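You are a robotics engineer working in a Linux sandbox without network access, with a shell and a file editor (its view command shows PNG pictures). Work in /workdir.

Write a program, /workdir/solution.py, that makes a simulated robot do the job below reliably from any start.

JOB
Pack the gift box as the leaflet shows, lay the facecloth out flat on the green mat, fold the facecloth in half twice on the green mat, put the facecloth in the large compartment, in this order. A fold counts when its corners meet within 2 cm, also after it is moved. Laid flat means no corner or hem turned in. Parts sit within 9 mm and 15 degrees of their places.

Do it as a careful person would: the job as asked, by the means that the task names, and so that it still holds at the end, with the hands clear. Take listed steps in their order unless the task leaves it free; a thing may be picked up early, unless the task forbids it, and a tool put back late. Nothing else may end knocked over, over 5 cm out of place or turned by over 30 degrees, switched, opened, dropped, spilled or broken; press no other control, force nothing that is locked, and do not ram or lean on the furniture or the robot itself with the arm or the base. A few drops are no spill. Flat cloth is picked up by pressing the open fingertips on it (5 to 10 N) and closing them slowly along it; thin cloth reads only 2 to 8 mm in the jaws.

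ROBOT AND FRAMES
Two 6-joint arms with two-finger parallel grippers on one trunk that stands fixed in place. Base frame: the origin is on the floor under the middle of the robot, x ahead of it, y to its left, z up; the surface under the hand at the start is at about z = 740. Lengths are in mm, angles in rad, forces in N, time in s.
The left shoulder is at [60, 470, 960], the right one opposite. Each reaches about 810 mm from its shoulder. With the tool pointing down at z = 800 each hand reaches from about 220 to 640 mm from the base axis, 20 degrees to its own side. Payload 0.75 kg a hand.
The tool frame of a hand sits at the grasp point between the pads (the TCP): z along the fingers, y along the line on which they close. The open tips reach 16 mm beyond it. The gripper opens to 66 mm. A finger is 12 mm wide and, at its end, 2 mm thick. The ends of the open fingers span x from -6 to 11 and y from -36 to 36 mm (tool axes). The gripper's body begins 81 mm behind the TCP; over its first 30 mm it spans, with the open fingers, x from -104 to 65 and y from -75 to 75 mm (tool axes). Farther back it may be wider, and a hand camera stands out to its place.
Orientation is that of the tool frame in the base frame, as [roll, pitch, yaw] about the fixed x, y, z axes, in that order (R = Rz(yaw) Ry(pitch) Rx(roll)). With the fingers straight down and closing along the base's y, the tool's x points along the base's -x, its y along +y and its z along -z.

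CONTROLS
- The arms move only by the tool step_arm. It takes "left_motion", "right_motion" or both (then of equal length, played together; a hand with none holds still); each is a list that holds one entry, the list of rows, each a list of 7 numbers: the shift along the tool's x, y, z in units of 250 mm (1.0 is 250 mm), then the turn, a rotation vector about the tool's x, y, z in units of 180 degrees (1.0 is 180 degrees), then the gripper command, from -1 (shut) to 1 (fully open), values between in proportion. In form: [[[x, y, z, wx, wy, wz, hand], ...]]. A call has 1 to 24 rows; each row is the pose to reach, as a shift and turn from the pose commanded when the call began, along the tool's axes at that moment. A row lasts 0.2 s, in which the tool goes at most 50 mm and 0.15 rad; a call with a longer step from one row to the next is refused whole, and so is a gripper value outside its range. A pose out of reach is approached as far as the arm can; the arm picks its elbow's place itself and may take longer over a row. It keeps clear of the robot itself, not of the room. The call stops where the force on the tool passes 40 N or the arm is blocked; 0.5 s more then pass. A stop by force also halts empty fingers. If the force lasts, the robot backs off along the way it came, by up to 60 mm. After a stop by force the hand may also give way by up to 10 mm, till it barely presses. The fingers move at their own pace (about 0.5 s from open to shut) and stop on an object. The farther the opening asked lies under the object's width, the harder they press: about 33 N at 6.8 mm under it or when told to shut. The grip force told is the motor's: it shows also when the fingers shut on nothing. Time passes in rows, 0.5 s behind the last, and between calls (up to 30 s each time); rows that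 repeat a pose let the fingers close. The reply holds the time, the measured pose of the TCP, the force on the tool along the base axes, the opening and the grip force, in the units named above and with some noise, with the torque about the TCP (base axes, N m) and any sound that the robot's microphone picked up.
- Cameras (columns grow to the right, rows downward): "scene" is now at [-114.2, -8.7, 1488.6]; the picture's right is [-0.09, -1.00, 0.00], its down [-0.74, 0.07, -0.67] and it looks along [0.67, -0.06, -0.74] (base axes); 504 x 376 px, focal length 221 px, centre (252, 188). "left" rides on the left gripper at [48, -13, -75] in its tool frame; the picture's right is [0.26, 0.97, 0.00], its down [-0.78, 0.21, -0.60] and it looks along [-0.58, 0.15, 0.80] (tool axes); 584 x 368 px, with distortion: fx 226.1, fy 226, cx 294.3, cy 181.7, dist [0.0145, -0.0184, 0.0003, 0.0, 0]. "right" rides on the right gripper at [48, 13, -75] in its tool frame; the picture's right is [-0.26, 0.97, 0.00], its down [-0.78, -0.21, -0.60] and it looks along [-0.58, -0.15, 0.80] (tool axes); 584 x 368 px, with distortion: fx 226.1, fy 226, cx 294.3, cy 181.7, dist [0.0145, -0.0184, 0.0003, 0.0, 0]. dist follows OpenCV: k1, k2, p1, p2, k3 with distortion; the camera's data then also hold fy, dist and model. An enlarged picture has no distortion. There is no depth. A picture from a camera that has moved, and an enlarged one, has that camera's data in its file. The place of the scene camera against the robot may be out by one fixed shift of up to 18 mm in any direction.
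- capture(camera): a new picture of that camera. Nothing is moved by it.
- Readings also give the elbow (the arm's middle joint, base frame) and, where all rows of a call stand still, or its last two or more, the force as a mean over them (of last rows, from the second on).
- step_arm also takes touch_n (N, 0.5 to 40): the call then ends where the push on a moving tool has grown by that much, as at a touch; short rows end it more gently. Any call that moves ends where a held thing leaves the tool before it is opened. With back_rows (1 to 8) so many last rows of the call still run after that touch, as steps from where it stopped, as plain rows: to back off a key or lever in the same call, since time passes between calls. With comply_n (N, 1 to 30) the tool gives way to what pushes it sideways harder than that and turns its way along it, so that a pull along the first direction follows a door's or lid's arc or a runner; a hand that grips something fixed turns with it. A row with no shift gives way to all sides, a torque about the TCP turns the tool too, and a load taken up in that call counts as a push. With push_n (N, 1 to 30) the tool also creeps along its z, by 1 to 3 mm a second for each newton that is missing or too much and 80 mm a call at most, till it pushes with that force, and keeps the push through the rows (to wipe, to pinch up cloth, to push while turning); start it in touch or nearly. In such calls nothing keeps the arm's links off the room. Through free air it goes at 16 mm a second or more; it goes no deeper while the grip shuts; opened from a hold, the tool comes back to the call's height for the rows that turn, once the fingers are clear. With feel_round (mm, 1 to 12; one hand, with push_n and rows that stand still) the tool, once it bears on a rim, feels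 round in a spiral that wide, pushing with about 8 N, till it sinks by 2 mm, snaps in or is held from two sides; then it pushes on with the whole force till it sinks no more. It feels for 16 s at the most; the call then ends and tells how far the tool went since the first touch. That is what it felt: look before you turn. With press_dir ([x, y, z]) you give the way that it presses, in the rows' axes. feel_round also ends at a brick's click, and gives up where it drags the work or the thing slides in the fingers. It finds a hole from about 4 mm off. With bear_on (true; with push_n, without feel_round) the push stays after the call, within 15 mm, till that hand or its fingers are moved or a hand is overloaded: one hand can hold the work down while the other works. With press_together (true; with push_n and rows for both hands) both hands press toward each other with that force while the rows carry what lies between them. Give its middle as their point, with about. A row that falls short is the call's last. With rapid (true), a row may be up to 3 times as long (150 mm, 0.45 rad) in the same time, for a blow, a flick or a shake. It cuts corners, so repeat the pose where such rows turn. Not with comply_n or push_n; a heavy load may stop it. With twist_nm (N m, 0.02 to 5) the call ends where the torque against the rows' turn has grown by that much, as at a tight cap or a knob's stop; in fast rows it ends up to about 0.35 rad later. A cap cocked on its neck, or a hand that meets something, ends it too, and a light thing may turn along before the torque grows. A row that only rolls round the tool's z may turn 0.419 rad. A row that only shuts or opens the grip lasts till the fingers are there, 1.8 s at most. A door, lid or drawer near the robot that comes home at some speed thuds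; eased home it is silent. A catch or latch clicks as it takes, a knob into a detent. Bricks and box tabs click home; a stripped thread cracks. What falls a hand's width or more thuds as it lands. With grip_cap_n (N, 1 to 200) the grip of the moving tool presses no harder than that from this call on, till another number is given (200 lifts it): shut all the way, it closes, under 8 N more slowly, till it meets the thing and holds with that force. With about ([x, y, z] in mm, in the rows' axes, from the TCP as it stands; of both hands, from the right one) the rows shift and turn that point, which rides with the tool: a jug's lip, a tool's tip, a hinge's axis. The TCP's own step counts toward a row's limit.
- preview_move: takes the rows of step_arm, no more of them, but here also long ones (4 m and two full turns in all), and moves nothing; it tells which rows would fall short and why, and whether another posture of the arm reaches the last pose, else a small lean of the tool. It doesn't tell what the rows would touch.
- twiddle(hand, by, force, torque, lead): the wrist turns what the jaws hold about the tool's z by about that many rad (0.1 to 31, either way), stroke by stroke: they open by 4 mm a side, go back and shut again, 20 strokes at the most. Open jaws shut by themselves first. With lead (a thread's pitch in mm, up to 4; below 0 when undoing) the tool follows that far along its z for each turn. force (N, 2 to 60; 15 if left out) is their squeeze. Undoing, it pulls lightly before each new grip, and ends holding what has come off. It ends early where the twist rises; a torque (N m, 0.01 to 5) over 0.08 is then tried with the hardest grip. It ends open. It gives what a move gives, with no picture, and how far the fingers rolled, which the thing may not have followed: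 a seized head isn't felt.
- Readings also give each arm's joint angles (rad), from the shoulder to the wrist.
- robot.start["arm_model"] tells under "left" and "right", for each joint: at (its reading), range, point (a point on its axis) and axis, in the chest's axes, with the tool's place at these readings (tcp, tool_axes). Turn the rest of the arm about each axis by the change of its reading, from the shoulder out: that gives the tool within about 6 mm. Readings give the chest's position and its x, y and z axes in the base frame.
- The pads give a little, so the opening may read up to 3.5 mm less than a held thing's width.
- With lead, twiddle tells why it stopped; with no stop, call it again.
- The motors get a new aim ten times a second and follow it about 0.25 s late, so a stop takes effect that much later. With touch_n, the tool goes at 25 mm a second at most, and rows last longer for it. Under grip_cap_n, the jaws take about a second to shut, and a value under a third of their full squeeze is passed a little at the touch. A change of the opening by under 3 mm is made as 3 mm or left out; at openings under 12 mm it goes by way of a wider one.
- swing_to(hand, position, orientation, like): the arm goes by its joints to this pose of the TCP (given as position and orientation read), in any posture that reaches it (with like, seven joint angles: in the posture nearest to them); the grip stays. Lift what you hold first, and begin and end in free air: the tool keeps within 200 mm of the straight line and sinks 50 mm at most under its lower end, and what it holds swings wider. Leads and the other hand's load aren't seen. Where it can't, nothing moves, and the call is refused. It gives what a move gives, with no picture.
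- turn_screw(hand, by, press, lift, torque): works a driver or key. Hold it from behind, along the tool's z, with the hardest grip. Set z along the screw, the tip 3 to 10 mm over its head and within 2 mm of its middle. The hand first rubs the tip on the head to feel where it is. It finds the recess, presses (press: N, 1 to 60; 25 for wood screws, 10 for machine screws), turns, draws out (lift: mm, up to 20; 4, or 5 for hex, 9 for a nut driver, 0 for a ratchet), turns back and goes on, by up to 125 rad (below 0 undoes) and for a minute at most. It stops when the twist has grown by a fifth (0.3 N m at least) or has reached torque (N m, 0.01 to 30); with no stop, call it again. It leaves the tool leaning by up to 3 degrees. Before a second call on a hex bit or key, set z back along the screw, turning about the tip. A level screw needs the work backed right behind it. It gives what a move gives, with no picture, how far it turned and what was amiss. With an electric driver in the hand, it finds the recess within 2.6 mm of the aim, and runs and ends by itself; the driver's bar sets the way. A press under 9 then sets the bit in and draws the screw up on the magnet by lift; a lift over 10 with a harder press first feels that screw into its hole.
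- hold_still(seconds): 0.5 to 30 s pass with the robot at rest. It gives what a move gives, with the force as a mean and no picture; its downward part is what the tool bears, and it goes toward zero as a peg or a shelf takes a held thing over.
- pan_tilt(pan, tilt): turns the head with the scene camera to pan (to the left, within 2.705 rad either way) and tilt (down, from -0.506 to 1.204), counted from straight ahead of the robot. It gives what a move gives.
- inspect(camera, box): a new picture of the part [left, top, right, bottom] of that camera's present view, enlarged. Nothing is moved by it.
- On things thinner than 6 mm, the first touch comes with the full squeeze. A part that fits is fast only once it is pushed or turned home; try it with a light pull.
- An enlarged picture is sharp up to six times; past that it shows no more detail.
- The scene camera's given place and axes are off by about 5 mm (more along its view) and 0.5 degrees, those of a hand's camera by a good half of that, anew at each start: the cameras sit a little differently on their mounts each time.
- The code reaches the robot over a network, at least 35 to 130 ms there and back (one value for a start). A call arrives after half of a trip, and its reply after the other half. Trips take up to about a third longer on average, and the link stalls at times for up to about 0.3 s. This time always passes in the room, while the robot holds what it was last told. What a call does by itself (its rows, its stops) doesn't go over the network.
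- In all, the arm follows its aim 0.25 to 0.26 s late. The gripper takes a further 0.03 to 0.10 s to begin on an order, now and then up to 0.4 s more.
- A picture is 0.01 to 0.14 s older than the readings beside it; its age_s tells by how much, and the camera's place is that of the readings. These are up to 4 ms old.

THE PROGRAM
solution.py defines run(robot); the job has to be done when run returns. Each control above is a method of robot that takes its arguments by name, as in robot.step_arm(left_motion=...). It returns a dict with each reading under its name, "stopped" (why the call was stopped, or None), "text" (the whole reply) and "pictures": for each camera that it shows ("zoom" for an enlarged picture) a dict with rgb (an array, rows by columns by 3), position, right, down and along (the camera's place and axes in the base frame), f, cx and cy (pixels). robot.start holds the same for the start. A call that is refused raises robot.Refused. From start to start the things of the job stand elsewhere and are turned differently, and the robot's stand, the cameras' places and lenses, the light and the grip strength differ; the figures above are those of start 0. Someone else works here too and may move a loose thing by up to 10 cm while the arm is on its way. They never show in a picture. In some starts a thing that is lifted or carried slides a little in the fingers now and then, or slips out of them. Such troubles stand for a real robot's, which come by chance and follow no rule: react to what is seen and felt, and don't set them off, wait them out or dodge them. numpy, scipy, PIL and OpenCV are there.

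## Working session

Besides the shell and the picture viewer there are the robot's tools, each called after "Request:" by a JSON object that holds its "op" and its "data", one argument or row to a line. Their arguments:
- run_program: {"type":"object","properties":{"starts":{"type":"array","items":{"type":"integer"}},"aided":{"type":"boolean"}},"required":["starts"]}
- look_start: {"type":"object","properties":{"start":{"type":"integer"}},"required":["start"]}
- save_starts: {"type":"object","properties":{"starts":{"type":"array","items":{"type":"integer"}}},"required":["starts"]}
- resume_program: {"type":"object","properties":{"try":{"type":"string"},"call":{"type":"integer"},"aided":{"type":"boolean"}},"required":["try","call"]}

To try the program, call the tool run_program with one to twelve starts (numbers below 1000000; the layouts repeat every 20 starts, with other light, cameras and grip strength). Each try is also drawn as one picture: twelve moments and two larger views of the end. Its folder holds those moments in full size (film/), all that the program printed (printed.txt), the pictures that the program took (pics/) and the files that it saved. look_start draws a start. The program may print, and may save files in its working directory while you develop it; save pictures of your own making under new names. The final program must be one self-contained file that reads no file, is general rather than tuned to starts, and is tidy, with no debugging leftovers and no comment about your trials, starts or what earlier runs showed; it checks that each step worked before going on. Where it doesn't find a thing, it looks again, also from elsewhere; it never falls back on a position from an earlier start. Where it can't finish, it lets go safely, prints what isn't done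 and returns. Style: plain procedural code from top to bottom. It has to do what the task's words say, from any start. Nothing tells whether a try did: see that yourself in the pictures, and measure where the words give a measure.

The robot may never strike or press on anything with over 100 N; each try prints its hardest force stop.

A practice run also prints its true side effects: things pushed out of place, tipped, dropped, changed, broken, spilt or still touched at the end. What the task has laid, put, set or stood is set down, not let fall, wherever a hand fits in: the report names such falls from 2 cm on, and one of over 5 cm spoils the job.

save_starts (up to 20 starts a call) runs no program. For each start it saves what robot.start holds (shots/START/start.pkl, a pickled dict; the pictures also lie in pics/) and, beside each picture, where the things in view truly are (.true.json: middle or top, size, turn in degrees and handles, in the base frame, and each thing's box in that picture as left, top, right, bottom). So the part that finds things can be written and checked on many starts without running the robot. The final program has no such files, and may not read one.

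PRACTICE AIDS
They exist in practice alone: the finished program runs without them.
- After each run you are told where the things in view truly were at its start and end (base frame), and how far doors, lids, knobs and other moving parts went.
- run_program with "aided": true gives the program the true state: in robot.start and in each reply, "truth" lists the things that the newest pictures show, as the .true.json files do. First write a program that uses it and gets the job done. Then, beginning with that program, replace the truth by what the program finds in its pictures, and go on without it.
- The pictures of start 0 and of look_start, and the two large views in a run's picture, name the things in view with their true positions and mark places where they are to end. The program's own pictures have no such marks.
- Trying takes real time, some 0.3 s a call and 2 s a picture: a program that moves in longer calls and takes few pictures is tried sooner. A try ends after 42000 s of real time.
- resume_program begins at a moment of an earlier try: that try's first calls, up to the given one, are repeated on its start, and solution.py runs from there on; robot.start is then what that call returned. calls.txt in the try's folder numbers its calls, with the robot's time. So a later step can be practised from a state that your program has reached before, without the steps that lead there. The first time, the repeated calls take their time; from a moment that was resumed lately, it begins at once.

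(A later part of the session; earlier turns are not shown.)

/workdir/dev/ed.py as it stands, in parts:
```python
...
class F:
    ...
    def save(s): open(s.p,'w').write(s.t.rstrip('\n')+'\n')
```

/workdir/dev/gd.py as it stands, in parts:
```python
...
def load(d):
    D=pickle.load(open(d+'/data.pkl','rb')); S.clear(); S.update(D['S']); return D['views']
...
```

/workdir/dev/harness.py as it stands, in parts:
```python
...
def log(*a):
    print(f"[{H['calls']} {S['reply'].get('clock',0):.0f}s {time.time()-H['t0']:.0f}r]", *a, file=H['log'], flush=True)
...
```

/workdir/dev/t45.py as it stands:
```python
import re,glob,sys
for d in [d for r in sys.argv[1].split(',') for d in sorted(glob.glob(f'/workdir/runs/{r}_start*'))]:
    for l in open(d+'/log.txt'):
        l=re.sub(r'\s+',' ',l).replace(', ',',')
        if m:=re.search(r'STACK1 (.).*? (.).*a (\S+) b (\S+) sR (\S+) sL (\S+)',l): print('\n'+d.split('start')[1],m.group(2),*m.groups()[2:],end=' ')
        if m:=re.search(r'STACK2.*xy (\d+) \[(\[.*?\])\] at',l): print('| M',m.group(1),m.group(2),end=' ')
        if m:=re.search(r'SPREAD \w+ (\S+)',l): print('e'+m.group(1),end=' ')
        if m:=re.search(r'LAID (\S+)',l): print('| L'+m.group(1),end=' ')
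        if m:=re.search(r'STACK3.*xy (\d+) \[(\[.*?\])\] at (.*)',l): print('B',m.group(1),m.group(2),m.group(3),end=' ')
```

Request:
{"op": "run_program", "data": {
  "starts": [1,3,4,5,9,10,12,13,14,17,18,19],
  "aided": true
}}

```text
start 1: the program ran to its end; ended at 823 s after 481 calls; force stops 0; side effects: none; picture: runs/055_start1/film.png
truly, at the start (base frame, mm): gift box middle [451.0, -175.0, 760.0], turned -90.0 degrees; squid can middle [551.0, -353.0, 790.0], turned -120.0 degrees; meat loaf can middle [319.0, -369.0, 790.0], turned 129.0 degrees; bean can middle [417.0, -413.0, 790.0], turned 167.0 degrees; soap pack middle [513.0, -437.0, 790.0], turned 15.0 degrees; candle pack middle [455.0, -528.0, 795.0], turned -26.0 degrees; coffee pack middle [580.0, -443.0, 791.0], turned -88.0 degrees; biscuit pack middle [372.0, -530.0, 790.0], turned 26.0 degrees; facecloth middle [493.0, 79.0, 767.0], its own corners [[404.0, 138.0, 747.0], [523.0, 97.0, 746.0], [498.0, 157.0, 763.0], [429.0, -39.0, 747.0]], 24% lying open; green mat top [456.0, 135.0, 744.0], turned -90.0 degrees; large compartment top [384.0, -175.0, 743.0], turned -90.0 degrees; gift goods board middle [451.0, -395.0, 743.0], turned -90.0 degrees; green mat middle [456.0, 135.0, 742.0], turned -90.0 degrees
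truly, at the end (base frame, mm): gift box middle [451.0, -175.0, 760.0], turned -90.0 degrees; squid can middle [551.0, -353.0, 790.0], turned -120.0 degrees; meat loaf can middle [319.0, -369.0, 790.0], turned 129.0 degrees; bean can middle [417.0, -413.0, 790.0], turned 167.0 degrees; soap pack middle [513.0, -437.0, 790.0], turned 15.0 degrees; candle pack middle [455.0, -528.0, 795.0], turned -26.0 degrees; coffee pack middle [580.0, -443.0, 791.0], turned -88.0 degrees; biscuit pack middle [372.0, -530.0, 790.0], turned 26.0 degrees; facecloth middle [376.0, -170.0, 755.0], its own corners [[309.0, -241.0, 750.0], [312.0, -246.0, 760.0], [312.0, -231.0, 770.0], [315.0, -237.0, 746.0]], 27% lying open; green mat top [456.0, 135.0, 744.0], turned -90.0 degrees; large compartment top [384.0, -175.0, 743.0], turned -90.0 degrees
[0, 1]

start 3: the program ran to its end; ended at 761 s after 419 calls; force stops 0; side effects: none; picture: runs/055_start3/film.png
truly, at the start (base frame, mm): gift box middle [501.0, -175.0, 760.0], turned -90.0 degrees; squid can middle [601.0, -353.0, 790.0], turned -120.0 degrees; meat loaf can middle [387.0, -356.0, 790.0], turned -44.0 degrees; bean can middle [501.0, -353.0, 790.0], turned -40.0 degrees; soap pack middle [473.0, -478.0, 790.0], turned -32.0 degrees; candle pack middle [369.0, -467.0, 801.0], turned -40.0 degrees; coffee pack middle [630.0, -443.0, 791.0], turned -88.0 degrees; biscuit pack middle [563.0, -525.0, 790.0], turned -93.0 degrees; facecloth middle [492.0, 94.0, 766.0], its own corners [[484.0, 163.0, 755.0], [526.0, 101.0, 746.0], [553.0, 146.0, 759.0], [365.0, 34.0, 751.0]], 23% lying open; green mat top [498.0, 132.0, 744.0], turned -89.0 degrees; large compartment top [434.0, -175.0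, 743.0], turned -90.0 degrees; green mat middle [498.0, 132.0, 742.0], turned -89.0 degrees; gift goods board middle [501.0, -395.0, 743.0], turned -90.0 degrees
truly, at the end (base frame, mm): gift box middle [501.0, -175.0, 760.0], turned -90.0 degrees; squid can middle [601.0, -353.0, 790.0], turned -120.0 degrees; meat loaf can middle [387.0, -356.0, 790.0], turned -44.0 degrees; bean can middle [501.0, -353.0, 790.0], turned -40.0 degrees; soap pack middle [473.0, -478.0, 790.0], turned -32.0 degrees; candle pack middle [369.0, -467.0, 801.0], turned -40.0 degrees; coffee pack middle [630.0, -443.0, 791.0], turned -88.0 degrees; biscuit pack middle [563.0, -525.0, 790.0], turned -93.0 degrees; facecloth middle [469.0, 164.0, 751.0], its own corners [[559.0, 96.0, 748.0], [367.0, 6.0, 747.0], [301.0, 267.0, 744.0], [556.0, 270.0, 747.0]], 80% lying open; green mat top [498.0, 132.0, 744.0], turned -89.0 degrees; large compartment top [434.0, -175.0, 743.0], turned -90.0 degrees
[0]
RuntimeError: time limit

start 4: the program ran to its end; ended at 985 s after 574 calls; force stops 0; side effects: none; picture: runs/055_start4/film.png
truly, at the start (base frame, mm): gift box middle [451.0, -125.0, 760.0], turned -90.0 degrees; squid can middle [551.0, -303.0, 790.0], turned -120.0 degrees; meat loaf can middle [321.0, -382.0, 790.0], turned -97.0 degrees; bean can middle [451.0, -361.0, 790.0], turned -103.0 degrees; soap pack middle [364.0, -472.0, 784.0], turned -138.0 degrees; candle pack middle [472.0, -485.0, 795.0], turned -116.0 degrees; coffee pack middle [580.0, -393.0, 791.0], turned -88.0 degrees; biscuit pack middle [333.0, -298.0, 796.0], turned 78.0 degrees; facecloth middle [492.0, 129.0, 766.0], its own corners [[448.0, 185.0, 763.0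], [521.0, 147.0, 746.0], [512.0, 199.0, 748.0], [418.0, 12.0, 748.0]], 23% lying open; green mat top [436.0, 188.0, 744.0], turned -90.0 degrees; large compartment top [384.0, -125.0, 743.0], turned -90.0 degrees; gift goods board middle [451.0, -345.0, 743.0], turned -90.0 degrees; green mat middle [436.0, 188.0, 742.0], turned -90.0 degrees
truly, at the end (base frame, mm): gift box middle [451.0, -125.0, 760.0], turned -90.0 degrees; squid can middle [551.0, -303.0, 790.0], turned -120.0 degrees; meat loaf can middle [321.0, -382.0, 790.0], turned -97.0 degrees; bean can middle [451.0, -361.0, 790.0], turned -103.0 degrees; soap pack middle [364.0, -472.0, 784.0], turned -138.0 degrees; candle pack middle [472.0, -485.0, 795.0], turned -116.0 degrees; coffee pack middle [580.0, -393.0, 791.0], turned -88.0 degrees; biscuit pack middle [333.0, -298.0, 796.0], turned 78.0 degrees; facecloth middle [381.0, -118.0, 757.0], its own corners [[324.0, -195.0, 748.0], [312.0, -187.0, 759.0], [314.0, -185.0, 765.0], [326.0, -183.0, 746.0]], 26% lying open; green mat top [436.0, 188.0, 744.0], turned -90.0 degrees; large compartment top [384.0, -125.0, 743.0], turned -90.0 degrees
[0, 0]

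start 5: the program ran to its end; ended at 718 s after 435 calls; force stops 1, the hardest at 46 N; side effects: none; picture: runs/055_start5/film.png
truly, at the start (base frame, mm): gift box middle [451.0, -125.0, 760.0], turned -90.0 degrees; squid can middle [551.0, -303.0, 790.0], turned -120.0 degrees; meat loaf can middle [308.0, -327.0, 790.0], turned 1.0 degrees; bean can middle [451.0, -303.0, 790.0], turned -40.0 degrees; soap pack middle [407.0, -479.0, 784.0], turned -112.0 degrees; candle pack middle [321.0, -411.0, 801.0], turned -161.0 degrees; coffee pack middle [580.0, -393.0, 791.0], turned -88.0 degrees; biscuit pack middle [429.0, -384.0, 796.0], turned -68.0 degrees; facecloth middle [417.0, 147.0, 767.0], its own corners [[412.0, 219.0, 760.0], [452.0, 153.0, 746.0], [485.0, 192.0, 764.0], [286.0, 95.0, 751.0]], 22% lying open; green mat top [441.0, 228.0, 744.0], turned -93.0 degrees; large compartment top [384.0, -125.0, 743.0], turned -90.0 degrees; gift goods board middle [451.0, -345.0, 743.0], turned -90.0 degrees; green mat middle [441.0, 228.0, 742.0], turned -93.0 degrees
truly, at the end (base frame, mm): gift box middle [451.0, -125.0, 760.0], turned -90.0 degrees; squid can middle [551.0, -303.0, 790.0], turned -120.0 degrees; meat loaf can middle [308.0, -327.0, 790.0], turned 1.0 degrees; bean can middle [451.0, -303.0, 790.0], turned -40.0 degrees; soap pack middle [407.0, -479.0, 784.0], turned -112.0 degrees; candle pack middle [321.0, -411.0, 801.0], turned -161.0 degrees; coffee pack middle [580.0, -393.0, 791.0], turned -88.0 degrees; biscuit pack middle [429.0, -384.0, 796.0], turned -68.0 degrees; facecloth middle [337.0, 220.0, 763.0], its own corners [[384.0, 372.0, 755.0], [359.0, 119.0, 747.0], [331.0, 94.0,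 751.0], [353.0, 362.0, 757.0]], 24% lying open; green mat top [441.0, 228.0, 744.0], turned -93.0 degrees; large compartment top [384.0, -125.0, 743.0], turned -90.0 degrees
[0]
RuntimeError: time limit

start 9: the program ran to its end; ended at 1030 s after 599 calls; force stops 8, the hardest at 48 N; side effects: none; picture: runs/055_start9/film.png
truly, at the start (base frame, mm): gift box middle [401.0, -175.0, 760.0], turned -90.0 degrees; squid can middle [501.0, -353.0, 790.0], turned -120.0 degrees; meat loaf can middle [272.0, -325.0, 790.0], turned -175.0 degrees; bean can middle [386.0, -380.0, 790.0], turned -20.0 degrees; soap pack middle [437.0, -535.0, 784.0], turned 8.0 degrees; candle pack middle [353.0, -514.0, 795.0], turned -172.0 degrees; coffee pack middle [530.0, -443.0, 791.0], turned -88.0 degrees; biscuit pack middle [262.0, -558.0, 759.0], turned -95.0 degrees; facecloth middle [463.0, 122.0, 767.0], its own corners [[446.0, 191.0, 763.0], [494.0, 133.0, 746.0], [527.0, 173.0, 762.0], [343.0, 57.0, 753.0]], 22% lying open; green mat top [390.0, 136.0, 744.0], turned -91.0 degrees; large compartment top [334.0, -175.0, 743.0], turned -90.0 degrees; gift goods board middle [401.0, -395.0, 743.0], turned -90.0 degrees; green mat middle [390.0, 136.0, 742.0], turned -91.0 degrees; gift leaflet middle [729.0, -71.0, 873.0], turned -100.0 degrees
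truly, at the end (base frame, mm): gift box middle [423.0, -160.0, 760.0], turned -94.0 degrees; squid can middle [501.0, -354.0, 790.0], turned -119.0 degrees; meat loaf can middle [274.0, -341.0, 790.0], turned -178.0 degrees; bean can middle [386.0, -382.0, 790.0], turned -19.0 degrees; soap pack middle [437.0, -535.0, 784.0], turned 8.0 degrees; candle pack middle [353.0, -514.0, 795.0], turned -172.0 degrees; coffee pack middle [531.0, -444.0, 791.0], turned -87.0 degrees; biscuit pack middle [262.0, -558.0, 759.0], turned -95.0 degrees; facecloth middle [260.0, 77.0, 756.0], its own corners [[186.0, 108.0, 746.0], [174.0, 38.0, 751.0], [173.0, 15.0, 745.0], [202.0, -21.0, 749.0]], 31% lying open; green mat top [391.0, 139.0, 744.0], turned -92.0 degrees; large compartment top [356.0, -154.0, 743.0], turned -94.0 degrees; gift goods board middle [402.0, -398.0, 743.0], turned -89.0 degrees
[0, 0]

start 10: the program ran to its end; ended at 911 s after 540 calls; force stops 0; side effects: none; picture: runs/055_start10/film.png
truly, at the start (base frame, mm): gift box middle [467.0, -223.0, 760.0], turned -91.0 degrees; squid can middle [551.0, -403.0, 790.0], turned -120.0 degrees; meat loaf can middle [312.0, -382.0, 790.0], turned 175.0 degrees; bean can middle [451.0, -403.0, 790.0], turned -40.0 degrees; soap pack middle [494.0, -493.0, 790.0], turned -87.0 degrees; candle pack middle [460.0, -561.0, 797.0], turned -82.0 degrees; coffee pack middle [580.0, -493.0, 791.0], turned -88.0 degrees; biscuit pack middle [372.0, -491.0, 796.0], turned -179.0 degrees; facecloth middle [414.0, 87.0, 767.0], its own corners [[410.0, 158.0, 755.0], [448.0, 91.0, 746.0], [476.0, 132.0, 759.0], [290.0, 39.0, 748.0]], 22% lying open; green mat top [450.0, 83.0,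 744.0], turned -91.0 degrees; large compartment top [399.0, -222.0, 743.0], turned -91.0 degrees; green mat middle [450.0, 83.0, 742.0], turned -91.0 degrees; gift goods board middle [451.0, -445.0, 743.0], turned -90.0 degrees
truly, at the end (base frame, mm): gift box middle [467.0, -223.0, 760.0], turned -91.0 degrees; squid can middle [551.0, -403.0, 790.0], turned -120.0 degrees; meat loaf can middle [312.0, -382.0, 790.0], turned 175.0 degrees; bean can middle [451.0, -403.0, 790.0], turned -40.0 degrees; soap pack middle [494.0, -493.0, 790.0], turned -87.0 degrees; candle pack middle [460.0, -561.0, 797.0], turned -82.0 degrees; coffee pack middle [580.0, -493.0, 791.0], turned -88.0 degrees; biscuit pack middle [372.0, -491.0, 796.0], turned -179.0 degrees; facecloth middle [393.0, -211.0, 758.0], its own corners [[332.0, -287.0, 757.0], [331.0, -286.0, 751.0], [337.0, -279.0, 746.0], [330.0, -272.0, 764.0]], 26% lying open; green mat top [450.0, 83.0, 744.0], turned -91.0 degrees; large compartment top [399.0, -222.0, 743.0], turned -91.0 degrees; gift goods board middle [451.0, -445.0, 743.0], turned -90.0 degrees
[0, 1]

start 12: the program ran to its end; ended at 1032 s after 581 calls; force stops 0; side effects: none; picture: runs/055_start12/film.png
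truly, at the start (base frame, mm): gift box middle [468.0, -123.0, 760.0], turned -91.0 degrees; squid can middle [551.0, -303.0, 790.0], turned -120.0 degrees; meat loaf can middle [323.0, -312.0, 790.0], turned -44.0 degrees; bean can middle [474.0, -302.0, 790.0], turned 177.0 degrees; soap pack middle [307.0, -480.0, 784.0], turned 123.0 degrees; candle pack middle [322.0, -393.0, 801.0], turned -94.0 degrees; coffee pack middle [580.0, -393.0, 791.0], turned -88.0 degrees; biscuit pack middle [422.0, -499.0, 759.0], turned 72.0 degrees; facecloth middle [488.0, 134.0, 767.0], its own corners [[472.0, 202.0, 769.0], [519.0, 145.0, 746.0], [536.0, 192.0, 775.0], [376.0, 63.0, 747.0]], 24% lying open; green mat top [450.0, 197.0, 744.0], turned -89.0 degrees; large compartment top [401.0, -122.0, 743.0], turned -91.0 degrees; gift goods board middle [451.0, -345.0, 743.0], turned -90.0 degrees; green mat middle [450.0, 197.0, 742.0], turned -89.0 degrees
truly, at the end (base frame, mm): gift box middle [468.0, -123.0, 760.0], turned -91.0 degrees; squid can middle [551.0, -303.0, 790.0], turned -120.0 degrees; meat loaf can middle [323.0, -312.0, 790.0], turned -44.0 degrees; bean can middle [474.0, -302.0, 790.0], turned 177.0 degrees; soap pack middle [307.0, -480.0, 784.0], turned 123.0 degrees; candle pack middle [322.0, -393.0, 801.0], turned -94.0 degrees; coffee pack middle [580.0, -393.0, 791.0], turned -88.0 degrees; biscuit pack middle [422.0, -499.0, 759.0], turned 72.0 degrees; facecloth middle [393.0, -114.0, 757.0], its own corners [[335.0, -187.0, 746.0], [330.0, -175.0, 765.0], [329.0, -191.0, 761.0], [333.0, -189.0, 751.0]], 26% lying open; green mat top [450.0, 196.0, 744.0], turned -89.0 degrees; large compartment top [401.0, -122.0, 743.0], turned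 -91.0 degrees
[0, 1, 1]

start 13: the program ran to its end; ended at 953 s after 536 calls; force stops 0; side effects: none; picture: runs/055_start13/film.png
truly, at the start (base frame, mm): gift box middle [501.0, -175.0, 760.0], turned -90.0 degrees; squid can middle [601.0, -353.0, 790.0], turned -120.0 degrees; meat loaf can middle [401.0, -353.0, 790.0], turned -80.0 degrees; bean can middle [476.0, -379.0, 790.0], turned 0.0 degrees; soap pack middle [544.0, -443.0, 790.0], turned -87.0 degrees; candle pack middle [548.0, -583.0, 795.0], turned 170.0 degrees; coffee pack middle [630.0, -443.0, 791.0], turned -88.0 degrees; biscuit pack middle [370.0, -464.0, 796.0], turned -42.0 degrees; facecloth middle [462.0, 120.0, 767.0], its own corners [[453.0, 189.0, 764.0], [496.0, 127.0, 746.0], [525.0, 169.0, 766.0], [347.0, 57.0, 747.0]], 23% lying open; green mat top [491.0, 144.0, 744.0], turned -91.0 degrees; large compartment top [434.0, -175.0, 743.0], turned -90.0 degrees; green mat middle [491.0, 144.0, 742.0], turned -91.0 degrees; gift goods board middle [501.0, -395.0, 743.0], turned -90.0 degrees
truly, at the end (base frame, mm): gift box middle [501.0, -175.0, 760.0], turned -90.0 degrees; squid can middle [601.0, -353.0, 790.0], turned -120.0 degrees; meat loaf can middle [401.0, -353.0, 790.0], turned -80.0 degrees; bean can middle [476.0, -379.0, 790.0], turned 0.0 degrees; soap pack middle [544.0, -443.0, 790.0], turned -87.0 degrees; candle pack middle [548.0, -583.0, 795.0], turned 170.0 degrees; coffee pack middle [630.0, -443.0, 791.0], turned -88.0 degrees; biscuit pack middle [370.0, -464.0, 796.0], turned -42.0 degrees; facecloth middle [427.0, -171.0, 755.0], its own corners [[359.0, -246.0, 757.0], [361.0, -229.0, 763.0], [362.0,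 -240.0, 746.0], [359.0, -241.0, 751.0]], 26% lying open; green mat top [491.0, 144.0, 744.0], turned -91.0 degrees; large compartment top [434.0, -175.0, 743.0], turned -90.0 degrees
[0, 1]

start 14: the program ran to its end; ended at 957 s after 548 calls; force stops 0; side effects: none; picture: runs/055_start14/film.png
truly, at the start (base frame, mm): gift box middle [451.0, -225.0, 760.0], turned -90.0 degrees; squid can middle [551.0, -403.0, 790.0], turned -120.0 degrees; meat loaf can middle [375.0, -385.0, 790.0], turned 0.0 degrees; bean can middle [451.0, -403.0, 790.0], turned -40.0 degrees; soap pack middle [494.0, -493.0, 790.0], turned -87.0 degrees; candle pack middle [404.0, -583.0, 795.0], turned 39.0 degrees; coffee pack middle [580.0, -493.0, 791.0], turned -88.0 degrees; biscuit pack middle [320.0, -524.0, 796.0], turned -48.0 degrees; facecloth middle [484.0, 69.0, 768.0], its own corners [[460.0, 146.0, 762.0], [515.0, 82.0, 746.0], [548.0, 122.0, 772.0], [378.0, 0.0, 748.0]], 22% lying open; green mat top [450.0, 84.0, 744.0], turned -91.0 degrees; large compartment top [384.0, -225.0, 743.0], turned -90.0 degrees; green mat middle [450.0, 84.0, 742.0], turned -91.0 degrees; gift goods board middle [451.0, -445.0, 743.0], turned -90.0 degrees; gift leaflet middle [765.0, -97.0, 873.0], turned -93.0 degrees
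truly, at the end (base frame, mm): gift box middle [451.0, -225.0, 760.0], turned -90.0 degrees; squid can middle [551.0, -403.0, 790.0], turned -120.0 degrees; meat loaf can middle [375.0, -400.0, 790.0], turned 0.0 degrees; bean can middle [451.0, -403.0, 790.0], turned -40.0 degrees; soap pack middle [494.0, -493.0, 790.0], turned -87.0 degrees; candle pack middle [404.0, -583.0, 795.0], turned 39.0 degrees; coffee pack middle [580.0, -493.0, 791.0], turned -88.0 degrees; biscuit pack middle [320.0, -524.0, 796.0], turned -48.0 degrees; facecloth middle [376.0, -216.0, 755.0], its own corners [[317.0, -285.0, 767.0], [319.0, -298.0, 755.0], [318.0, -294.0, 749.0], [321.0, -283.0, 746.0]], 27% lying open; green mat top [450.0, 83.0, 744.0], turned -91.0 degrees; large compartment top [384.0, -225.0, 743.0], turned -90.0 degrees; gift goods board middle [451.0, -445.0, 743.0], turned -90.0 degrees
[0, 1]

start 17: the program ran to its end; ended at 755 s after 458 calls; force stops 0; side effects: none; picture: runs/055_start17/film.png
truly, at the start (base frame, mm): gift box middle [501.0, -175.0, 760.0], turned -90.0 degrees; squid can middle [601.0, -353.0, 790.0], turned -120.0 degrees; meat loaf can middle [413.0, -326.0, 790.0], turned -175.0 degrees; bean can middle [501.0, -353.0, 790.0], turned -40.0 degrees; soap pack middle [544.0, -443.0, 790.0], turned -87.0 degrees; candle pack middle [401.0, -529.0, 795.0], turned 180.0 degrees; coffee pack middle [630.0, -443.0, 791.0], turned -88.0 degrees; biscuit pack middle [399.0, -448.0, 796.0], turned 136.0 degrees; facecloth middle [462.0, 153.0, 766.0], its own corners [[450.0, 223.0, 762.0], [496.0, 162.0, 746.0], [515.0, 209.0, 756.0], [335.0, 94.0, 753.0]], 23% lying open; green mat top [506.0,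 135.0, 744.0], turned -90.0 degrees; large compartment top [434.0, -175.0, 743.0], turned -90.0 degrees; gift goods board middle [501.0, -395.0, 743.0], turned -90.0 degrees; green mat middle [506.0, 135.0, 742.0], turned -90.0 degrees
truly, at the end (base frame, mm): gift box middle [501.0, -181.0, 760.0], turned -89.0 degrees; squid can middle [601.0, -353.0, 790.0], turned -120.0 degrees; meat loaf can middle [413.0, -326.0, 790.0], turned -175.0 degrees; bean can middle [501.0, -353.0, 790.0], turned -40.0 degrees; soap pack middle [544.0, -443.0, 790.0], turned -87.0 degrees; candle pack middle [401.0, -529.0, 795.0], turned 180.0 degrees; coffee pack middle [630.0, -443.0, 791.0], turned -88.0 degrees; biscuit pack middle [399.0, -448.0, 796.0], turned 136.0 degrees; facecloth middle [403.0, 141.0, 752.0], its own corners [[333.0, -61.0, 758.0], [521.0, 138.0, 752.0], [351.0, 342.0, 747.0], [531.0, 131.0, 751.0]], 49% lying open; green mat top [506.0, 135.0, 744.0], turned -90.0 degrees; large compartment top [434.0, -183.0, 743.0], turned -89.0 degrees
[0]
RuntimeError: time limit

start 18: the program ran to its end; ended at 1016 s after 570 calls; force stops 0; side effects: none; picture: runs/055_start18/film.png
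truly, at the start (base frame, mm): gift box middle [445.0, -123.0, 760.0], turned -89.0 degrees; squid can middle [551.0, -303.0, 790.0], turned -120.0 degrees; meat loaf can middle [373.0, -469.0, 784.0], turned -175.0 degrees; bean can middle [466.0, -482.0, 784.0], turned -127.0 degrees; soap pack middle [349.0, -306.0, 790.0], turned 148.0 degrees; candle pack middle [469.0, -288.0, 801.0], turned -165.0 degrees; coffee pack middle [580.0, -393.0, 791.0], turned -88.0 degrees; biscuit pack middle [370.0, -383.0, 796.0], turned -104.0 degrees; facecloth middle [448.0, 152.0, 767.0], its own corners [[435.0, 224.0, 773.0], [479.0, 172.0, 746.0], [498.0, 213.0, 771.0], [345.0, 48.0, 749.0]], 24% lying open; green mat top [446.0, 197.0, 744.0], turned -87.0 degrees; large compartment top [377.0, -125.0, 743.0], turned -89.0 degrees; gift goods board middle [451.0, -345.0, 743.0], turned -90.0 degrees; green mat middle [446.0, 197.0, 742.0], turned -87.0 degrees
truly, at the end (base frame, mm): gift box middle [445.0, -123.0, 760.0], turned -89.0 degrees; squid can middle [551.0, -303.0, 790.0], turned -120.0 degrees; meat loaf can middle [373.0, -469.0, 784.0], turned -175.0 degrees; bean can middle [466.0, -482.0, 784.0], turned -127.0 degrees; soap pack middle [349.0, -311.0, 790.0], turned 149.0 degrees; candle pack middle [469.0, -291.0, 801.0], turned -163.0 degrees; coffee pack middle [580.0, -393.0, 791.0], turned -88.0 degrees; biscuit pack middle [370.0, -383.0, 796.0], turned -104.0 degrees; facecloth middle [367.0, -118.0, 756.0], its own corners [[313.0, -191.0, 746.0], [307.0, -195.0, 751.0], [308.0, -198.0, 756.0], [305.0, -183.0, 763.0]], 26% lying open; green mat top [446.0, 196.0, 744.0], turned -87.0 degrees; large compartment top [377.0, -125.0,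 743.0], turned -89.0 degrees
[0, 1]

start 19: the program ran to its end; ended at 785 s after 433 calls; force stops 0; side effects: none; picture: runs/055_start19/film.png
truly, at the start (base frame, mm): gift box middle [451.0, -125.0, 760.0], turned -90.0 degrees; squid can middle [551.0, -303.0, 790.0], turned -120.0 degrees; meat loaf can middle [381.0, -377.0, 790.0], turned 14.0 degrees; bean can middle [467.0, -277.0, 790.0], turned -75.0 degrees; soap pack middle [494.0, -393.0, 790.0], turned -87.0 degrees; candle pack middle [424.0, -472.0, 795.0], turned 88.0 degrees; coffee pack middle [580.0, -393.0, 791.0], turned -88.0 degrees; biscuit pack middle [332.0, -453.0, 790.0], turned 94.0 degrees; facecloth middle [400.0, 197.0, 767.0], its own corners [[379.0, 273.0, 769.0], [454.0, 222.0, 747.0], [450.0, 249.0, 747.0], [295.0, 114.0, 748.0]], 24% lying open; green mat top [444.0, 184.0, 744.0], turned -88.0 degrees; large compartment top [384.0, -125.0, 743.0], turned -90.0 degrees; green mat middle [444.0, 184.0, 742.0], turned -88.0 degrees; gift goods board middle [451.0, -345.0, 743.0], turned -90.0 degrees
truly, at the end (base frame, mm): gift box middle [451.0, -125.0, 760.0], turned -90.0 degrees; squid can middle [551.0, -303.0, 790.0], turned -120.0 degrees; meat loaf can middle [381.0, -377.0, 790.0], turned 14.0 degrees; bean can middle [467.0, -277.0, 790.0], turned -75.0 degrees; soap pack middle [494.0, -393.0, 790.0], turned -87.0 degrees; candle pack middle [424.0, -472.0, 795.0], turned 88.0 degrees; coffee pack middle [580.0, -393.0, 791.0], turned -88.0 degrees; biscuit pack middle [332.0, -453.0, 790.0], turned 94.0 degrees; facecloth middle [379.0, -121.0, 755.0], its own corners [[322.0, -200.0, 752.0], [320.0, -197.0, 764.0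], [320.0, -189.0, 767.0], [325.0, -193.0, 747.0]], 26% lying open; green mat top [444.0, 184.0, 744.0], turned -88.0 degrees; large compartment top [384.0, -125.0, 743.0], turned -90.0 degrees
[0, 1]
```

```bash
cd /workdir; python3 - <<'E'
import re,glob,numpy as np
R={}
for d in sorted(glob.glob('runs/055_start*')):
    for l in open(d+'/log.txt'):
        if m:=re.search(r'SAW (\w) (\d) (\[.*?\]) (\[.*?\]) (.*)',l):
            b,a=np.array(eval(m[3])),np.array(eval(m[4])); ok='None' not in m[5]
            print(d.split('start')[1].rjust(2),m[1],m[2],'L1x %5.1f -> %5.1f'%(b[0],a[0]),'L4x %5.1f -> %5.1f'%(b[4],a[4]),re.sub(r'np.float64|(?<=\.\d)\d+','',m[5]))
            if ok: R.setdefault(m[1],[]).append((b[0],a[0]-b[0],a[4]-b[4]))
for k,v in sorted(R.items()): v=np.array(v); print(k,len(v),'before %.1f dL1x %.1f sd %.1f  dL4x %.1f sd %.1f'%(v[:,0].mean(),v[:,1].mean(),v[:,1].std(),v[:,2].mean(),v[:,2].std()))
E
```

```text
 1 A 0 L1x   8.0 ->  11.0 L4x   6.0 ->  -3.0 ((53.5), (45.1)) 9.2
 1 B 1 L1x  13.0 ->  11.0 L4x  -5.0 ->  -4.0 ((54.4), (45.5)) 9.4
10 D 0 L1x   6.1 ->  14.1 L4x   1.9 ->  -1.3 ((53.5), (45.6)) 9.3
10 A 1 L1x   9.0 ->  31.3 L4x  -0.3 ->   4.7 ((52.8), (44.9)) 9.3
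12 C 0 L1x   5.0 ->   8.0 L4x   3.0 ->  -1.9 ((52.3), (43.3)) 9.3
13 C 0 L1x  10.2 ->  19.2 L4x   1.8 ->  -2.4 ((51.4), (42.2)) 9.4
14 D 0 L1x   9.1 ->   7.9 L4x  14.0 -> -11.7 ((55.4), (46.0)) 9.3
14 A 1 L1x   9.9 ->  34.0 L4x -10.3 ->   4.5 ((54.4), (44.6)) 9.6
17 C 0 L1x   4.0 ->  11.0 L4x   0.0 ->  -7.0 ((50.3), (43.8)) 9.9
17 D 1 L1x   4.0 ->  11.0 L4x  -4.0 -> -12.0 ((51.3), (45.6)) 9.7
18 B 0 L1x -16.6 -> -19.2 L4x   2.2 ->   4.3 ((48.2), (36.9)) 12.4
19 B 0 L1x   0.0 ->   2.9 L4x  -1.7 ->  -7.5 ((52.4), (41.5)) 9.5
 3 A 0 L1x   4.2 ->   4.2 L4x  -1.9 ->  -7.6 ((54.9), (41.3)) 9.3
 4 B 0 L1x   8.0 ->  13.1 L4x   4.0 ->   7.9 ((53.4), (43.4)) 9.1
 4 C 1 L1x   8.0 ->  23.1 L4x   0.9 ->   1.9 ((50.9), (42.9)) 9.0
 5 D 0 L1x   7.0 ->   5.8 L4x   4.6 ->  -1.8 ((54.7), (42.3)) 9.3
 9 C 0 L1x   7.0 ->  11.2 L4x   4.8 ->   1.5 ((53.8), (45.2)) 9.2
A 4 before 7.8 dL1x 12.4 sd 10.9  dL4x 1.3 sd 9.4
B 4 before 1.1 dL1x 0.9 sd 3.3  dL4x 0.3 sd 3.7
C 5 before 6.8 dL1x 7.7 sd 4.3  dL4x -3.7 sd 2.6
D 4 before 6.5 dL1x 3.2 sd 4.4  dL4x -10.8 sd 8.8
```

```bash
cd /workdir; python3 dev/t45.py 055 | cut -c1-210; echo; grep -h -E "STOP" runs/055_start{9,5,17}/log.txt | grep -v "left the tool" | cut -c1-140
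```

```text
1 T 7 1 -2 -2 | M 12 [-8,5,10],[-6,-3,14],[-2,8,25] e11.6 B 28 [-12,-5,6],[-17,1,7],[-21,18,17] [-134,261,3]  
1 T 3 2 -2 0 | M 12 [-3,3,8],[0,-7,18],[2,5,27] e13.2 | LNone B 15 [-6,-4,6],[-3,-9,16],[-3,6,26] [-136,-62,2]  e15.7 
10 T 7 2 -3 -3 | M 11 [-6,3,7],[-6,-5,12],[-4,7,19] e13.3 B 28 [-16,-3,8],[-18,1,13],[-21,18,18] [-158,258,3]  
10 T 5 2 0 0 | M 11 [-5,2,10],[0,-6,15],[1,5,21] e11.8 | LNone B 15 [-6,-7,7],[-5,-8,13],[-7,7,20] [-129,-59,2]  e13.6 
12 T 4 5 -1 -4 | M 13 [-6,2,10],[-5,-6,15],[-3,8,21] e14.9 B 17 [-11,-5,8],[-11,-5,14],[-12,12,20] [-171,263,3]  
12 T 4 0 0 0 | M 13 [-6,5,7],[-3,-8,8],[-3,3,20] e13.8 | LNone B 18 [-5,-5,7],[-2,-15,11],[-5,3,19] [-138,-54,2]  e17.1 
12 T 4 7 -1 -4 | M 14 [-5,3,7],[-6,-4,17],[-2,10,22] e15.2 | LNone B 16 [-2,-2,7],[-6,-4,17],[-6,12,21] [-131,-67,2]  e16.0 
13 T 10 3 -8 -8 | M 18 [-10,9,9],[-11,0,16],[-8,16,23] e16.4 B 35 [-12,4,9],[-19,9,14],[-20,29,20] [-140,258,3]  
13 T 3 1 -3 -6 | M 14 [-4,4,7],[-5,-4,12],[0,9,20] e13.1 | LNone B 17 [-3,-1,7],[-3,-6,13],[-1,11,19] [-139,-65,2]  e17.6 
14 T 6 5 6 3 | M 16 [-9,4,8],[-5,-7,13],[5,5,23] e16.5 B 20 [-14,-2,4],[-14,-2,10],[-14,14,23] [-132,261,4]  
14 T 3 0 6 4 | M 12 [-5,-3,8],[-1,-12,13],[0,-2,25] e11.9 | LNone B 15 [-3,-11,5],[-2,-15,11],[-4,-2,23] [-130,-59,2]  e14.5 
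17 T 4 2 -1 0 | M 13 [-4,2,8],[-6,-4,19],[-4,9,24] e13.2 B 31 [-16,-3,3],[-22,3,15],[-24,19,22] [-129,256,3]  
18 T 20 1 -25 20 | M 30 [17,-24,13],[17,-11,16],[19,-21,21] e62.5 B 36 [-19,30,11],[0,12,15],[0,7,20] [-149,272,11]  
18 T 5 -1 0 0 | M 12 [-6,3,7],[-5,-6,13],[-3,6,20] e12.7 | LNone B 15 [-6,-4,7],[-5,-7,12],[-8,9,19] [-134,-65,2]  e15.6 
19 T 0 -1 2 0 | M 10 [0,-1,9],[-2,-3,14],[-2,7,24] e9.7 B 21 [-7,-3,6],[-10,-3,11],[-15,14,22] [-150,256,3]  
19 T 2 3 0 5 | M 6 [-2,-1,10],[-3,0,22],[-1,5,25] e7.1 | LNone B 11 [-3,-7,8],[-5,-4,20],[-5,4,23] [-126,-68,3]  e12.6 
3 T 6 3 6 7 | M 9 [-4,-8,7],[-8,-5,13],[-6,-3,21] e8.0 B 21 [11,9,3],[-7,8,6],[-9,14,16] [-154,256,3]  
4 T 7 -1 -5 -4 | M 13 [-8,9,8],[-5,-4,14],[-4,9,22] e13.3 B 28 [12,-3,6],[0,1,11],[-4,20,19] [-184,260,5]  
4 T 3 6 7 8 | M 12 [-4,-9,7],[-11,-4,18],[-7,-4,24] e7.0 | LNone B 15 [-2,-12,4],[-14,-4,15],[-12,-2,21] [-125,-58,2]  einf 
5 T 6 11 0 -4 | M 11 [-7,0,10],[-8,0,16],[-2,9,22] e10.3 B 28 [15,2,7],[-8,5,14],[-7,19,22] [-160,255,4]  
9 T 6 3 -2 -3 | M 10 [-7,1,7],[-5,-2,14],[-2,8,22] e12.2 B 31 [-19,3,7],[-23,4,18],[-24,19,23] [-140,256,3]  
9 T -11 2 13 10 | M 22 [10,-17,9],[-2,1,17],[-1,-1,25] e20.0 B 130 [29,-36,5],[1,23,7],[13,93,2] [-228,190,1]  

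[565 974s 4091r] STOP step_arm stopped in row 3 (right hand): the force on the tool passed its limit at 48 N (the readings are from after th
[566 976s 4093r] STOP step_arm stopped in row 7 (right hand): the force on the tool passed its limit at 40 N (the readings are from after th
[567 977s 4094r] STOP step_arm stopped in row 5 (right hand): the force on the tool passed its limit at 46 N (the readings are from after th
[568 979s 4098r] STOP step_arm stopped in row 2 (right hand): the force on the tool passed its limit at 42 N (the readings are from after th
[583 1004s 4137r] STOP step_arm stopped in row 3 (right hand): the force on the tool passed its limit at 44 N (the readings are from after t
[585 1008s 4140r] STOP step_arm stopped in row 3 (right hand): the force on the tool passed its limit at 42 N (the readings are from after t
[586 1009s 4141r] STOP step_arm stopped in row 3 (right hand): the force on the tool passed its limit at 40 N (the readings are from after t
[589 1010s 4144r] STOP step_arm stopped in row 3 (right hand): the force on the tool passed its limit at 44 N (the readings are from after t
[426 689s 3367r] STOP step_arm stopped in row 6 (left hand): the force on the tool passed its limit at 46 N (the readings are from after the
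```

```bash
cd /workdir; python3 - <<'E'
import re,glob
for d in sorted(glob.glob('runs/055_start*')):
    t=open(d+'/log.txt').read(); m=re.search(r'SAW (\w) 0',t)
    print(d.split('start')[1], 'BC'['ABCD'.index(m[1])%2], [re.sub(r'(?<=\.\d)\d+','',x) for x in re.findall(r'ROOM (.*)\n(?:.*\n){4,7}?.*TAKE right',t)], end='\n')
E
grep -n "" runs/055_start9/log.txt | sed -n '/STACK2/,$p' | awk -F'[][]' '{split($2,a," "); if (a[1]>=520) print}' | sed 's/\(\.[0-9]\)[0-9]*/\1/g; s/, /,/g' | cut -c1-190
```

```text
1 B ['177.3 -5.2 14.9', '166.6 3.2 17.7', '160.2 -0.1 11.2']
10 C ['172.8 -0.3 23.3', '163.9 2.7 15.8', '168.9 -3.2 11.7']
12 B ['162.7 0.1 14.3', '165.5 -1.0 14.1', '169.6 -2.4 14.6']
13 B ['169.5 -3.1 12.6', '165.6 -4.5 5.0']
14 C ['168.6 -2.8 12.4', '159.9 4.2 10.9']
17 B ['167.3 -2.6 11.7', '161.0 -1.1 9.3']
18 C ['178.7 0.8 30.0', '167.8 -1.5 15.1']
19 C ['166.0 -1.8 12.4', '166.8 -2.7 10.8']
3 B ['163.3 -0.7 12.7']
4 C ['171.3 -2.8 15.1', '167.4 0.5 19.1', '170.5 -2.3 15.7']
5 C []
9 B ['171.1 -4.5 10.5']
203:[522 897s 3924r] mat [ 0.3 -0.1 -0. ] 401 416
204:[522 897s 3924r] cloth pulled [[221,114,753],[253,366,818],[250,358,814],[231,101,756]] sides [262,9,264,17] 0.4
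205:[522 897s 3924r] pulled area 0.4 hems [296.7 108.4 272.2 154. ] bulge 20 mid [-84.6  95.5] flat False open 0.4
206:[522 897s 3924r] PULLED [[-169,-26,9],[-159,-38,12],[-146,219,70],[-143,227,74]] corner [-171.5  -33.1  744. ] -8.4
207:[526 904s 3958r] cloth turn [[221,114,752],[221,120,782],[221,116,767],[231,99,756]] sides [31,16,23,18] 0.2
208:[526 904s 3958r] TURNED [[-169,-26,8],[-159,-40,12],[-169,-24,23],[-170,-20,38]] [266.  117.8 773.9  -9.8   6.2  41.5] [-0.4  0.6  0. ]
209:[530 914s 3973r] mat [ 0.3 -0.1  0. ] 436 447
210:[530 914s 3973r] cloth fold2 [[220,114,750],[219,113,769],[218,115,761],[230,97,753]] sides [19,8,23,20] 0.2
211:[530 914s 3973r] fold2 area 0.2 hems [145.  154.2 138.8 155.2] bulge 9 mid [-90.3  33.6] flat False open 0.2
212:[530 914s 3973r] STACK2 True True 3d 25 xy 22 [[10,-17,9],[-2,1,17],[-1,-1,25]] at [-182,290,6]
213:[538 929s 3985r] LAYERS [[0,4,24],[12,-12,8]] true [[1,4,6],[11,-12,9],[-1,5,17],[0,3,25]] hidden [array([0.,0.])]
214:[538 929s 3985r] SPREAD mat 20.0 3d 25 xy 22
215:[539 930s 3986r] CKPT fold2_538 539
216:[540 930s 3986r] box [-0.1  0.   0. ] 185 209
217:[541 930s 3986r] mat [ 0.3 -0.1  0. ] 433 446
218:[541 930s 3986r] cloth flat [[220,114,750],[219,113,769],[218,115,761],[230,97,753]] sides [19,8,23,20] 0.2
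219:[541 930s 3986r] flat area 0.2 hems [145.4 153.8 138.7 155.3] bulge 8 mid [-90.2  33.6] flat False open 0.2
220:[541 930s 3986r] ROOM 180.0 -14.8 0.8
221:[544 937s 3990r] CLOSE right 1 [262.7  80.3 773.3 -14.8  14.   53.2] scoop
222:[545 938s 3991r] scoop probe 1.5 [ 1.3 -2.1 -3.5] [-0.9,-4.4,2.7]
223:[545 938s 3991r] CLOSE right -1 [263.6  83.5 774.5 -14.8  14.   53.2] scoop
224:[546 939s 3994r] scoop trial [-0.  -2.1 -2.9] [-3.4,-6.1,2.9]
225:[548 945s 4017r] scoop in [-1.  -2.4 -4.7] [-0.7,-4.4,3.8]
226:[551 946s 4022r] IN [[-161,-24,7],[-177,-19,20],[-160,-34,25],[-174,-22,28]]
227:[551 946s 4022r] CLOSE right 4 [261.1  86.6 759.1 -14.8  12.1  45.9] stow_cloth
228:[555 952s 4046r] mat [ 0.3 -0.1  0. ] 420 431
229:[555 952s 4046r] cloth lifted [[186,101,747],[183,30,852],[178,27,839],[195,11,846]] sides [127,14,24,134] 0.2
230:[555 952s 4046r] lifted area 0.2 hems [159.8 144.9  99.1 107.6] bulge 21 mid [-114.1  -52.5] flat False open 0.2
231:[555 952s 4046r] TAKE right 7.0 stayed 1.0 49.8 7.7 [[-204,-40,3],[-210,-114,95],[-193,-129,102],[-205,-111,108]]
232:[557 956s 4069r] CLOSE right 2 [252.9  62.6 782.  -14.8  12.1  45.9] slip_off
233:[561 968s 4087r] mat [ 0.3 -0.1  0. ] 437 448
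234:[561 968s 4087r] cloth flat [[186,102,746],[174,32,751],[174,8,745],[203,-27,749]] sides [71,25,46,130] 0.3
235:[561 968s 4087r] flat area 0.2 hems [221.1 135.3 136.6 110.1] bulge 17 mid [-115.3  -64.1] flat False open 0.3
236:[561 968s 4087r] ROOM 42.8 6.6 -1.0
237:[564 974s 4091r] CLOSE right 5 [241.6 -38.4 773.3   6.7  -6.5  54.6] scoop
238:[565 974s 4091r] STOP step_arm stopped in row 3 (right hand): the force on the tool passed its limit at 48 N (the readings are from after the stop); the commanded pose is now the measure
239:[565 976s 4091r] scoop probe -1.9 [ 0. -0. -0.] [-0.8,0.2,-3.0]
240:[566 976s 4093r] STOP step_arm stopped in row 7 (right hand): the force on the tool passed its limit at 40 N (the readings are from after the stop); the commanded pose is now the measure
241:[566 977s 4093r] scoop trial [ 0. -0. -0.] [0.8,1.3,2.3]
242:[566 977s 4093r] CLOSE right -1 [247.8 -16.6 772.8   6.7  -6.5  54.6] scoop
243:[567 977s 4094r] STOP step_arm stopped in row 5 (right hand): the force on the tool passed its limit at 46 N (the readings are from after the stop); the commanded pose is now the measure
244:[567 979s 4094r] scoop in [ 0. -0. -0.] [0.0,0.4,2.6]
245:[567 979s 4094r] CLOSE right -1 [235.6  12.3 773.8   6.7  -6.5  54.6] scoop
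246:[568 979s 4098r] STOP step_arm stopped in row 2 (right hand): the force on the tool passed its limit at 42 N (the readings are from after the stop); the commanded pose is now the measure
247:[570 980s 4099r] IN [[-214,-127,1],[-184,-162,5],[-213,-104,7],[-203,-34,2]]
248:[570 980s 4099r] CLOSE right 1 [235.9   9.6 769.9   6.7  -6.5  54.6] stow_cloth
249:[572 983s 4109r] CLOSE right 2 [236.6   3.9 768.5   6.7  -5.6  47.2] take_end
250:[574 985s 4114r] mat [ 1.9  2.7 -0.6] 410 417
251:[574 985s 4114r] cloth lifted [[187,107,746],[175,37,751],[174,14,745],[203,-22,749]] sides [71,24,46,130] 0.3
252:[574 985s 4114r] lifted area 0.2 hems [222.2 137.5 117.  128.3] bulge 15 mid [-115.8  -64. ] flat False open 0.3
253:[574 985s 4114r] TAKE right 0.0 stayed 0.0 63.2 37.1 [[-214,-132,1],[-184,-167,5],[-214,-109,7],[-205,-38,2]]
254:[574 985s 4114r] CLOSE right 2 [236.7   2.9 766.5   6.7  -5.6  47.2] take_end
255:[575 987s 4117r] CLOSE right 2 [236.6   3.6 769.1   6.7  -5.6  47.2] slip_off
256:[576 989s 4123r] CLOSE right 4 [237.3  -1.8 783.6   6.7  -5.6  47.2] slip_off
257:[579 998s 4131r] mat [0. 0. 0.] 445 448
258:[579 998s 4131r] cloth flat [[187,107,746],[175,37,751],[174,14,745],[203,-22,749]] sides [71,24,46,130] 0.3
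259:[579 998s 4131r] flat area 0.2 hems [221.6 139.1 136.  109. ] bulge 16 mid [-115.6  -63.8] flat False open 0.3
260:[579 998s 4131r] ROOM 48.2 5.5 1.1
261:[580 999s 4132r] CLOSE right 0 [234.1 -34.5 795.3   5.7  -5.4  54.7] scoop
262:[581 1003s 4135r] CLOSE right 0 [234.1 -34.5 795.3   5.7  -5.4  54.7] scoop
263:[582 1004s 4135r] CLOSE right -1 [234.1 -34.5 788.3   5.7  -5.4  54.7] scoop
264:[583 1004s 4137r] STOP step_arm stopped in row 3 (right hand): the force on the tool passed its limit at 44 N (the readings are from after the stop); the commanded pose is now the measur
265:[583 1005s 4137r] scoop probe -1.9 [ 0. -0. -0.] [-0.8,-0.2,3.9]
266:[583 1005s 4137r] CLOSE right -1 [234.8 -24.7 780.3   5.7  -5.3  55.6] scoop
267:[584 1008s 4139r] scoop trial [-14.   -8.8 -28.5] [-6.5,-14.9,33.2]
268:[584 1008s 4139r] CLOSE right -1 [232.9 -23.1 758.8   5.7  -5.4  54.7] scoop
269:[585 1008s 4140r] STOP step_arm stopped in row 3 (right hand): the force on the tool passed its limit at 42 N (the readings are from after the stop); the commanded pose is now the measur
270:[585 1008s 4140r] TEXT right hand out of reach,approached as far as the arm can: row 2 (row 2: the arm would meet the robot's body; short by 7.0 mm and 0.0 rad)
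271:[585 1009s 4140r] scoop in [ 0. -0. -0.] [-0.5,1.0,2.6]
272:[585 1009s 4140r] CLOSE right -1 [229.   16.2 745.3   5.7  -5.4  54.7] scoop
273:[586 1009s 4141r] STOP step_arm stopped in row 3 (right hand): the force on the tool passed its limit at 40 N (the readings are from after the stop); the commanded pose is now the measur
274:[586 1009s 4141r] TEXT right hand out of reach,approached as far as the arm can: row 3 (row 3: the arm would meet the robot's body; short by 20.0 mm and 0.0 rad)
275:[588 1010s 4143r] IN [[-214,-132,1],[-184,-167,5],[-214,-109,7],[-205,-38,2]]
276:[588 1010s 4143r] CLOSE right -1 [229.2  14.5 742.8   5.7  -5.4  54.7] stow_cloth
277:[589 1010s 4144r] STOP step_arm stopped in row 3 (right hand): the force on the tool passed its limit at 44 N (the readings are from after the stop); the commanded pose is now the measur
278:[589 1010s 4144r] TEXT right hand out of reach,approached as far as the arm can: row 2 (row 2: the arm would meet the robot's body; short by 19.0 mm and 0.0 rad)
279:[592 1015s 4147r] mat [-0.  0. -0.] 384 395
280:[592 1015s 4147r] cloth lifted [[187,107,746],[175,37,751],[174,14,745],[203,-22,749]] sides [71,24,46,130] 0.3
281:[592 1015s 4147r] lifted area 0.2 hems [220.1 140.4 139.  115.5] bulge 15 mid [-112.4  -67.3] flat False open 0.3
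282:[592 1015s 4147r] TAKE right 0.0 stayed 0.0 69.9 59.7 [[-214,-132,1],[-184,-167,5],[-214,-109,7],[-205,-38,2]]
283:[598 1029s 4156r] mat [ 0.  0. -0.] 436 447
284:[598 1029s 4156r] cloth flat [[187,107,746],[175,37,751],[174,14,745],[203,-22,749]] sides [71,24,46,130] 0.3
285:[598 1029s 4156r] flat area 0.2 hems [219.9 139.4 136.  109. ] bulge 15 mid [-115.6  -63.9] flat False open 0.3
286:[599 1030s 4157r] STACK3 False 3d 130 xy 130 [[29,-36,5],[1,23,7],[13,93,2]] at [-228,190,1]
287:[599 1030s 4157r] end
```

```bash
cd /workdir; rm -f v/a.png; python3 - <<'E'
import pickle,sys,numpy as np
from PIL import Image, ImageDraw
D=pickle.load(open('runs/055_start9/data.pkl','rb'))
vs=[v for v in D['views'] if v['call']>=536][:16]
W=Image.new('RGB',(330*4,250*4))
for k,v in enumerate(vs):
    i=Image.fromarray(v['view']['rgb']); s=min(330/i.width,250/i.height); i=i.resize((int(i.width*s),int(i.height*s))); ImageDraw.Draw(i).text((3,3),f"{v['call']} {v['tag']}",fill=(255,0,255)); W.paste(i,(330*(k%4),250*(k//4)))
W.save('v/a.png')
E
```

```text
(no output)
```

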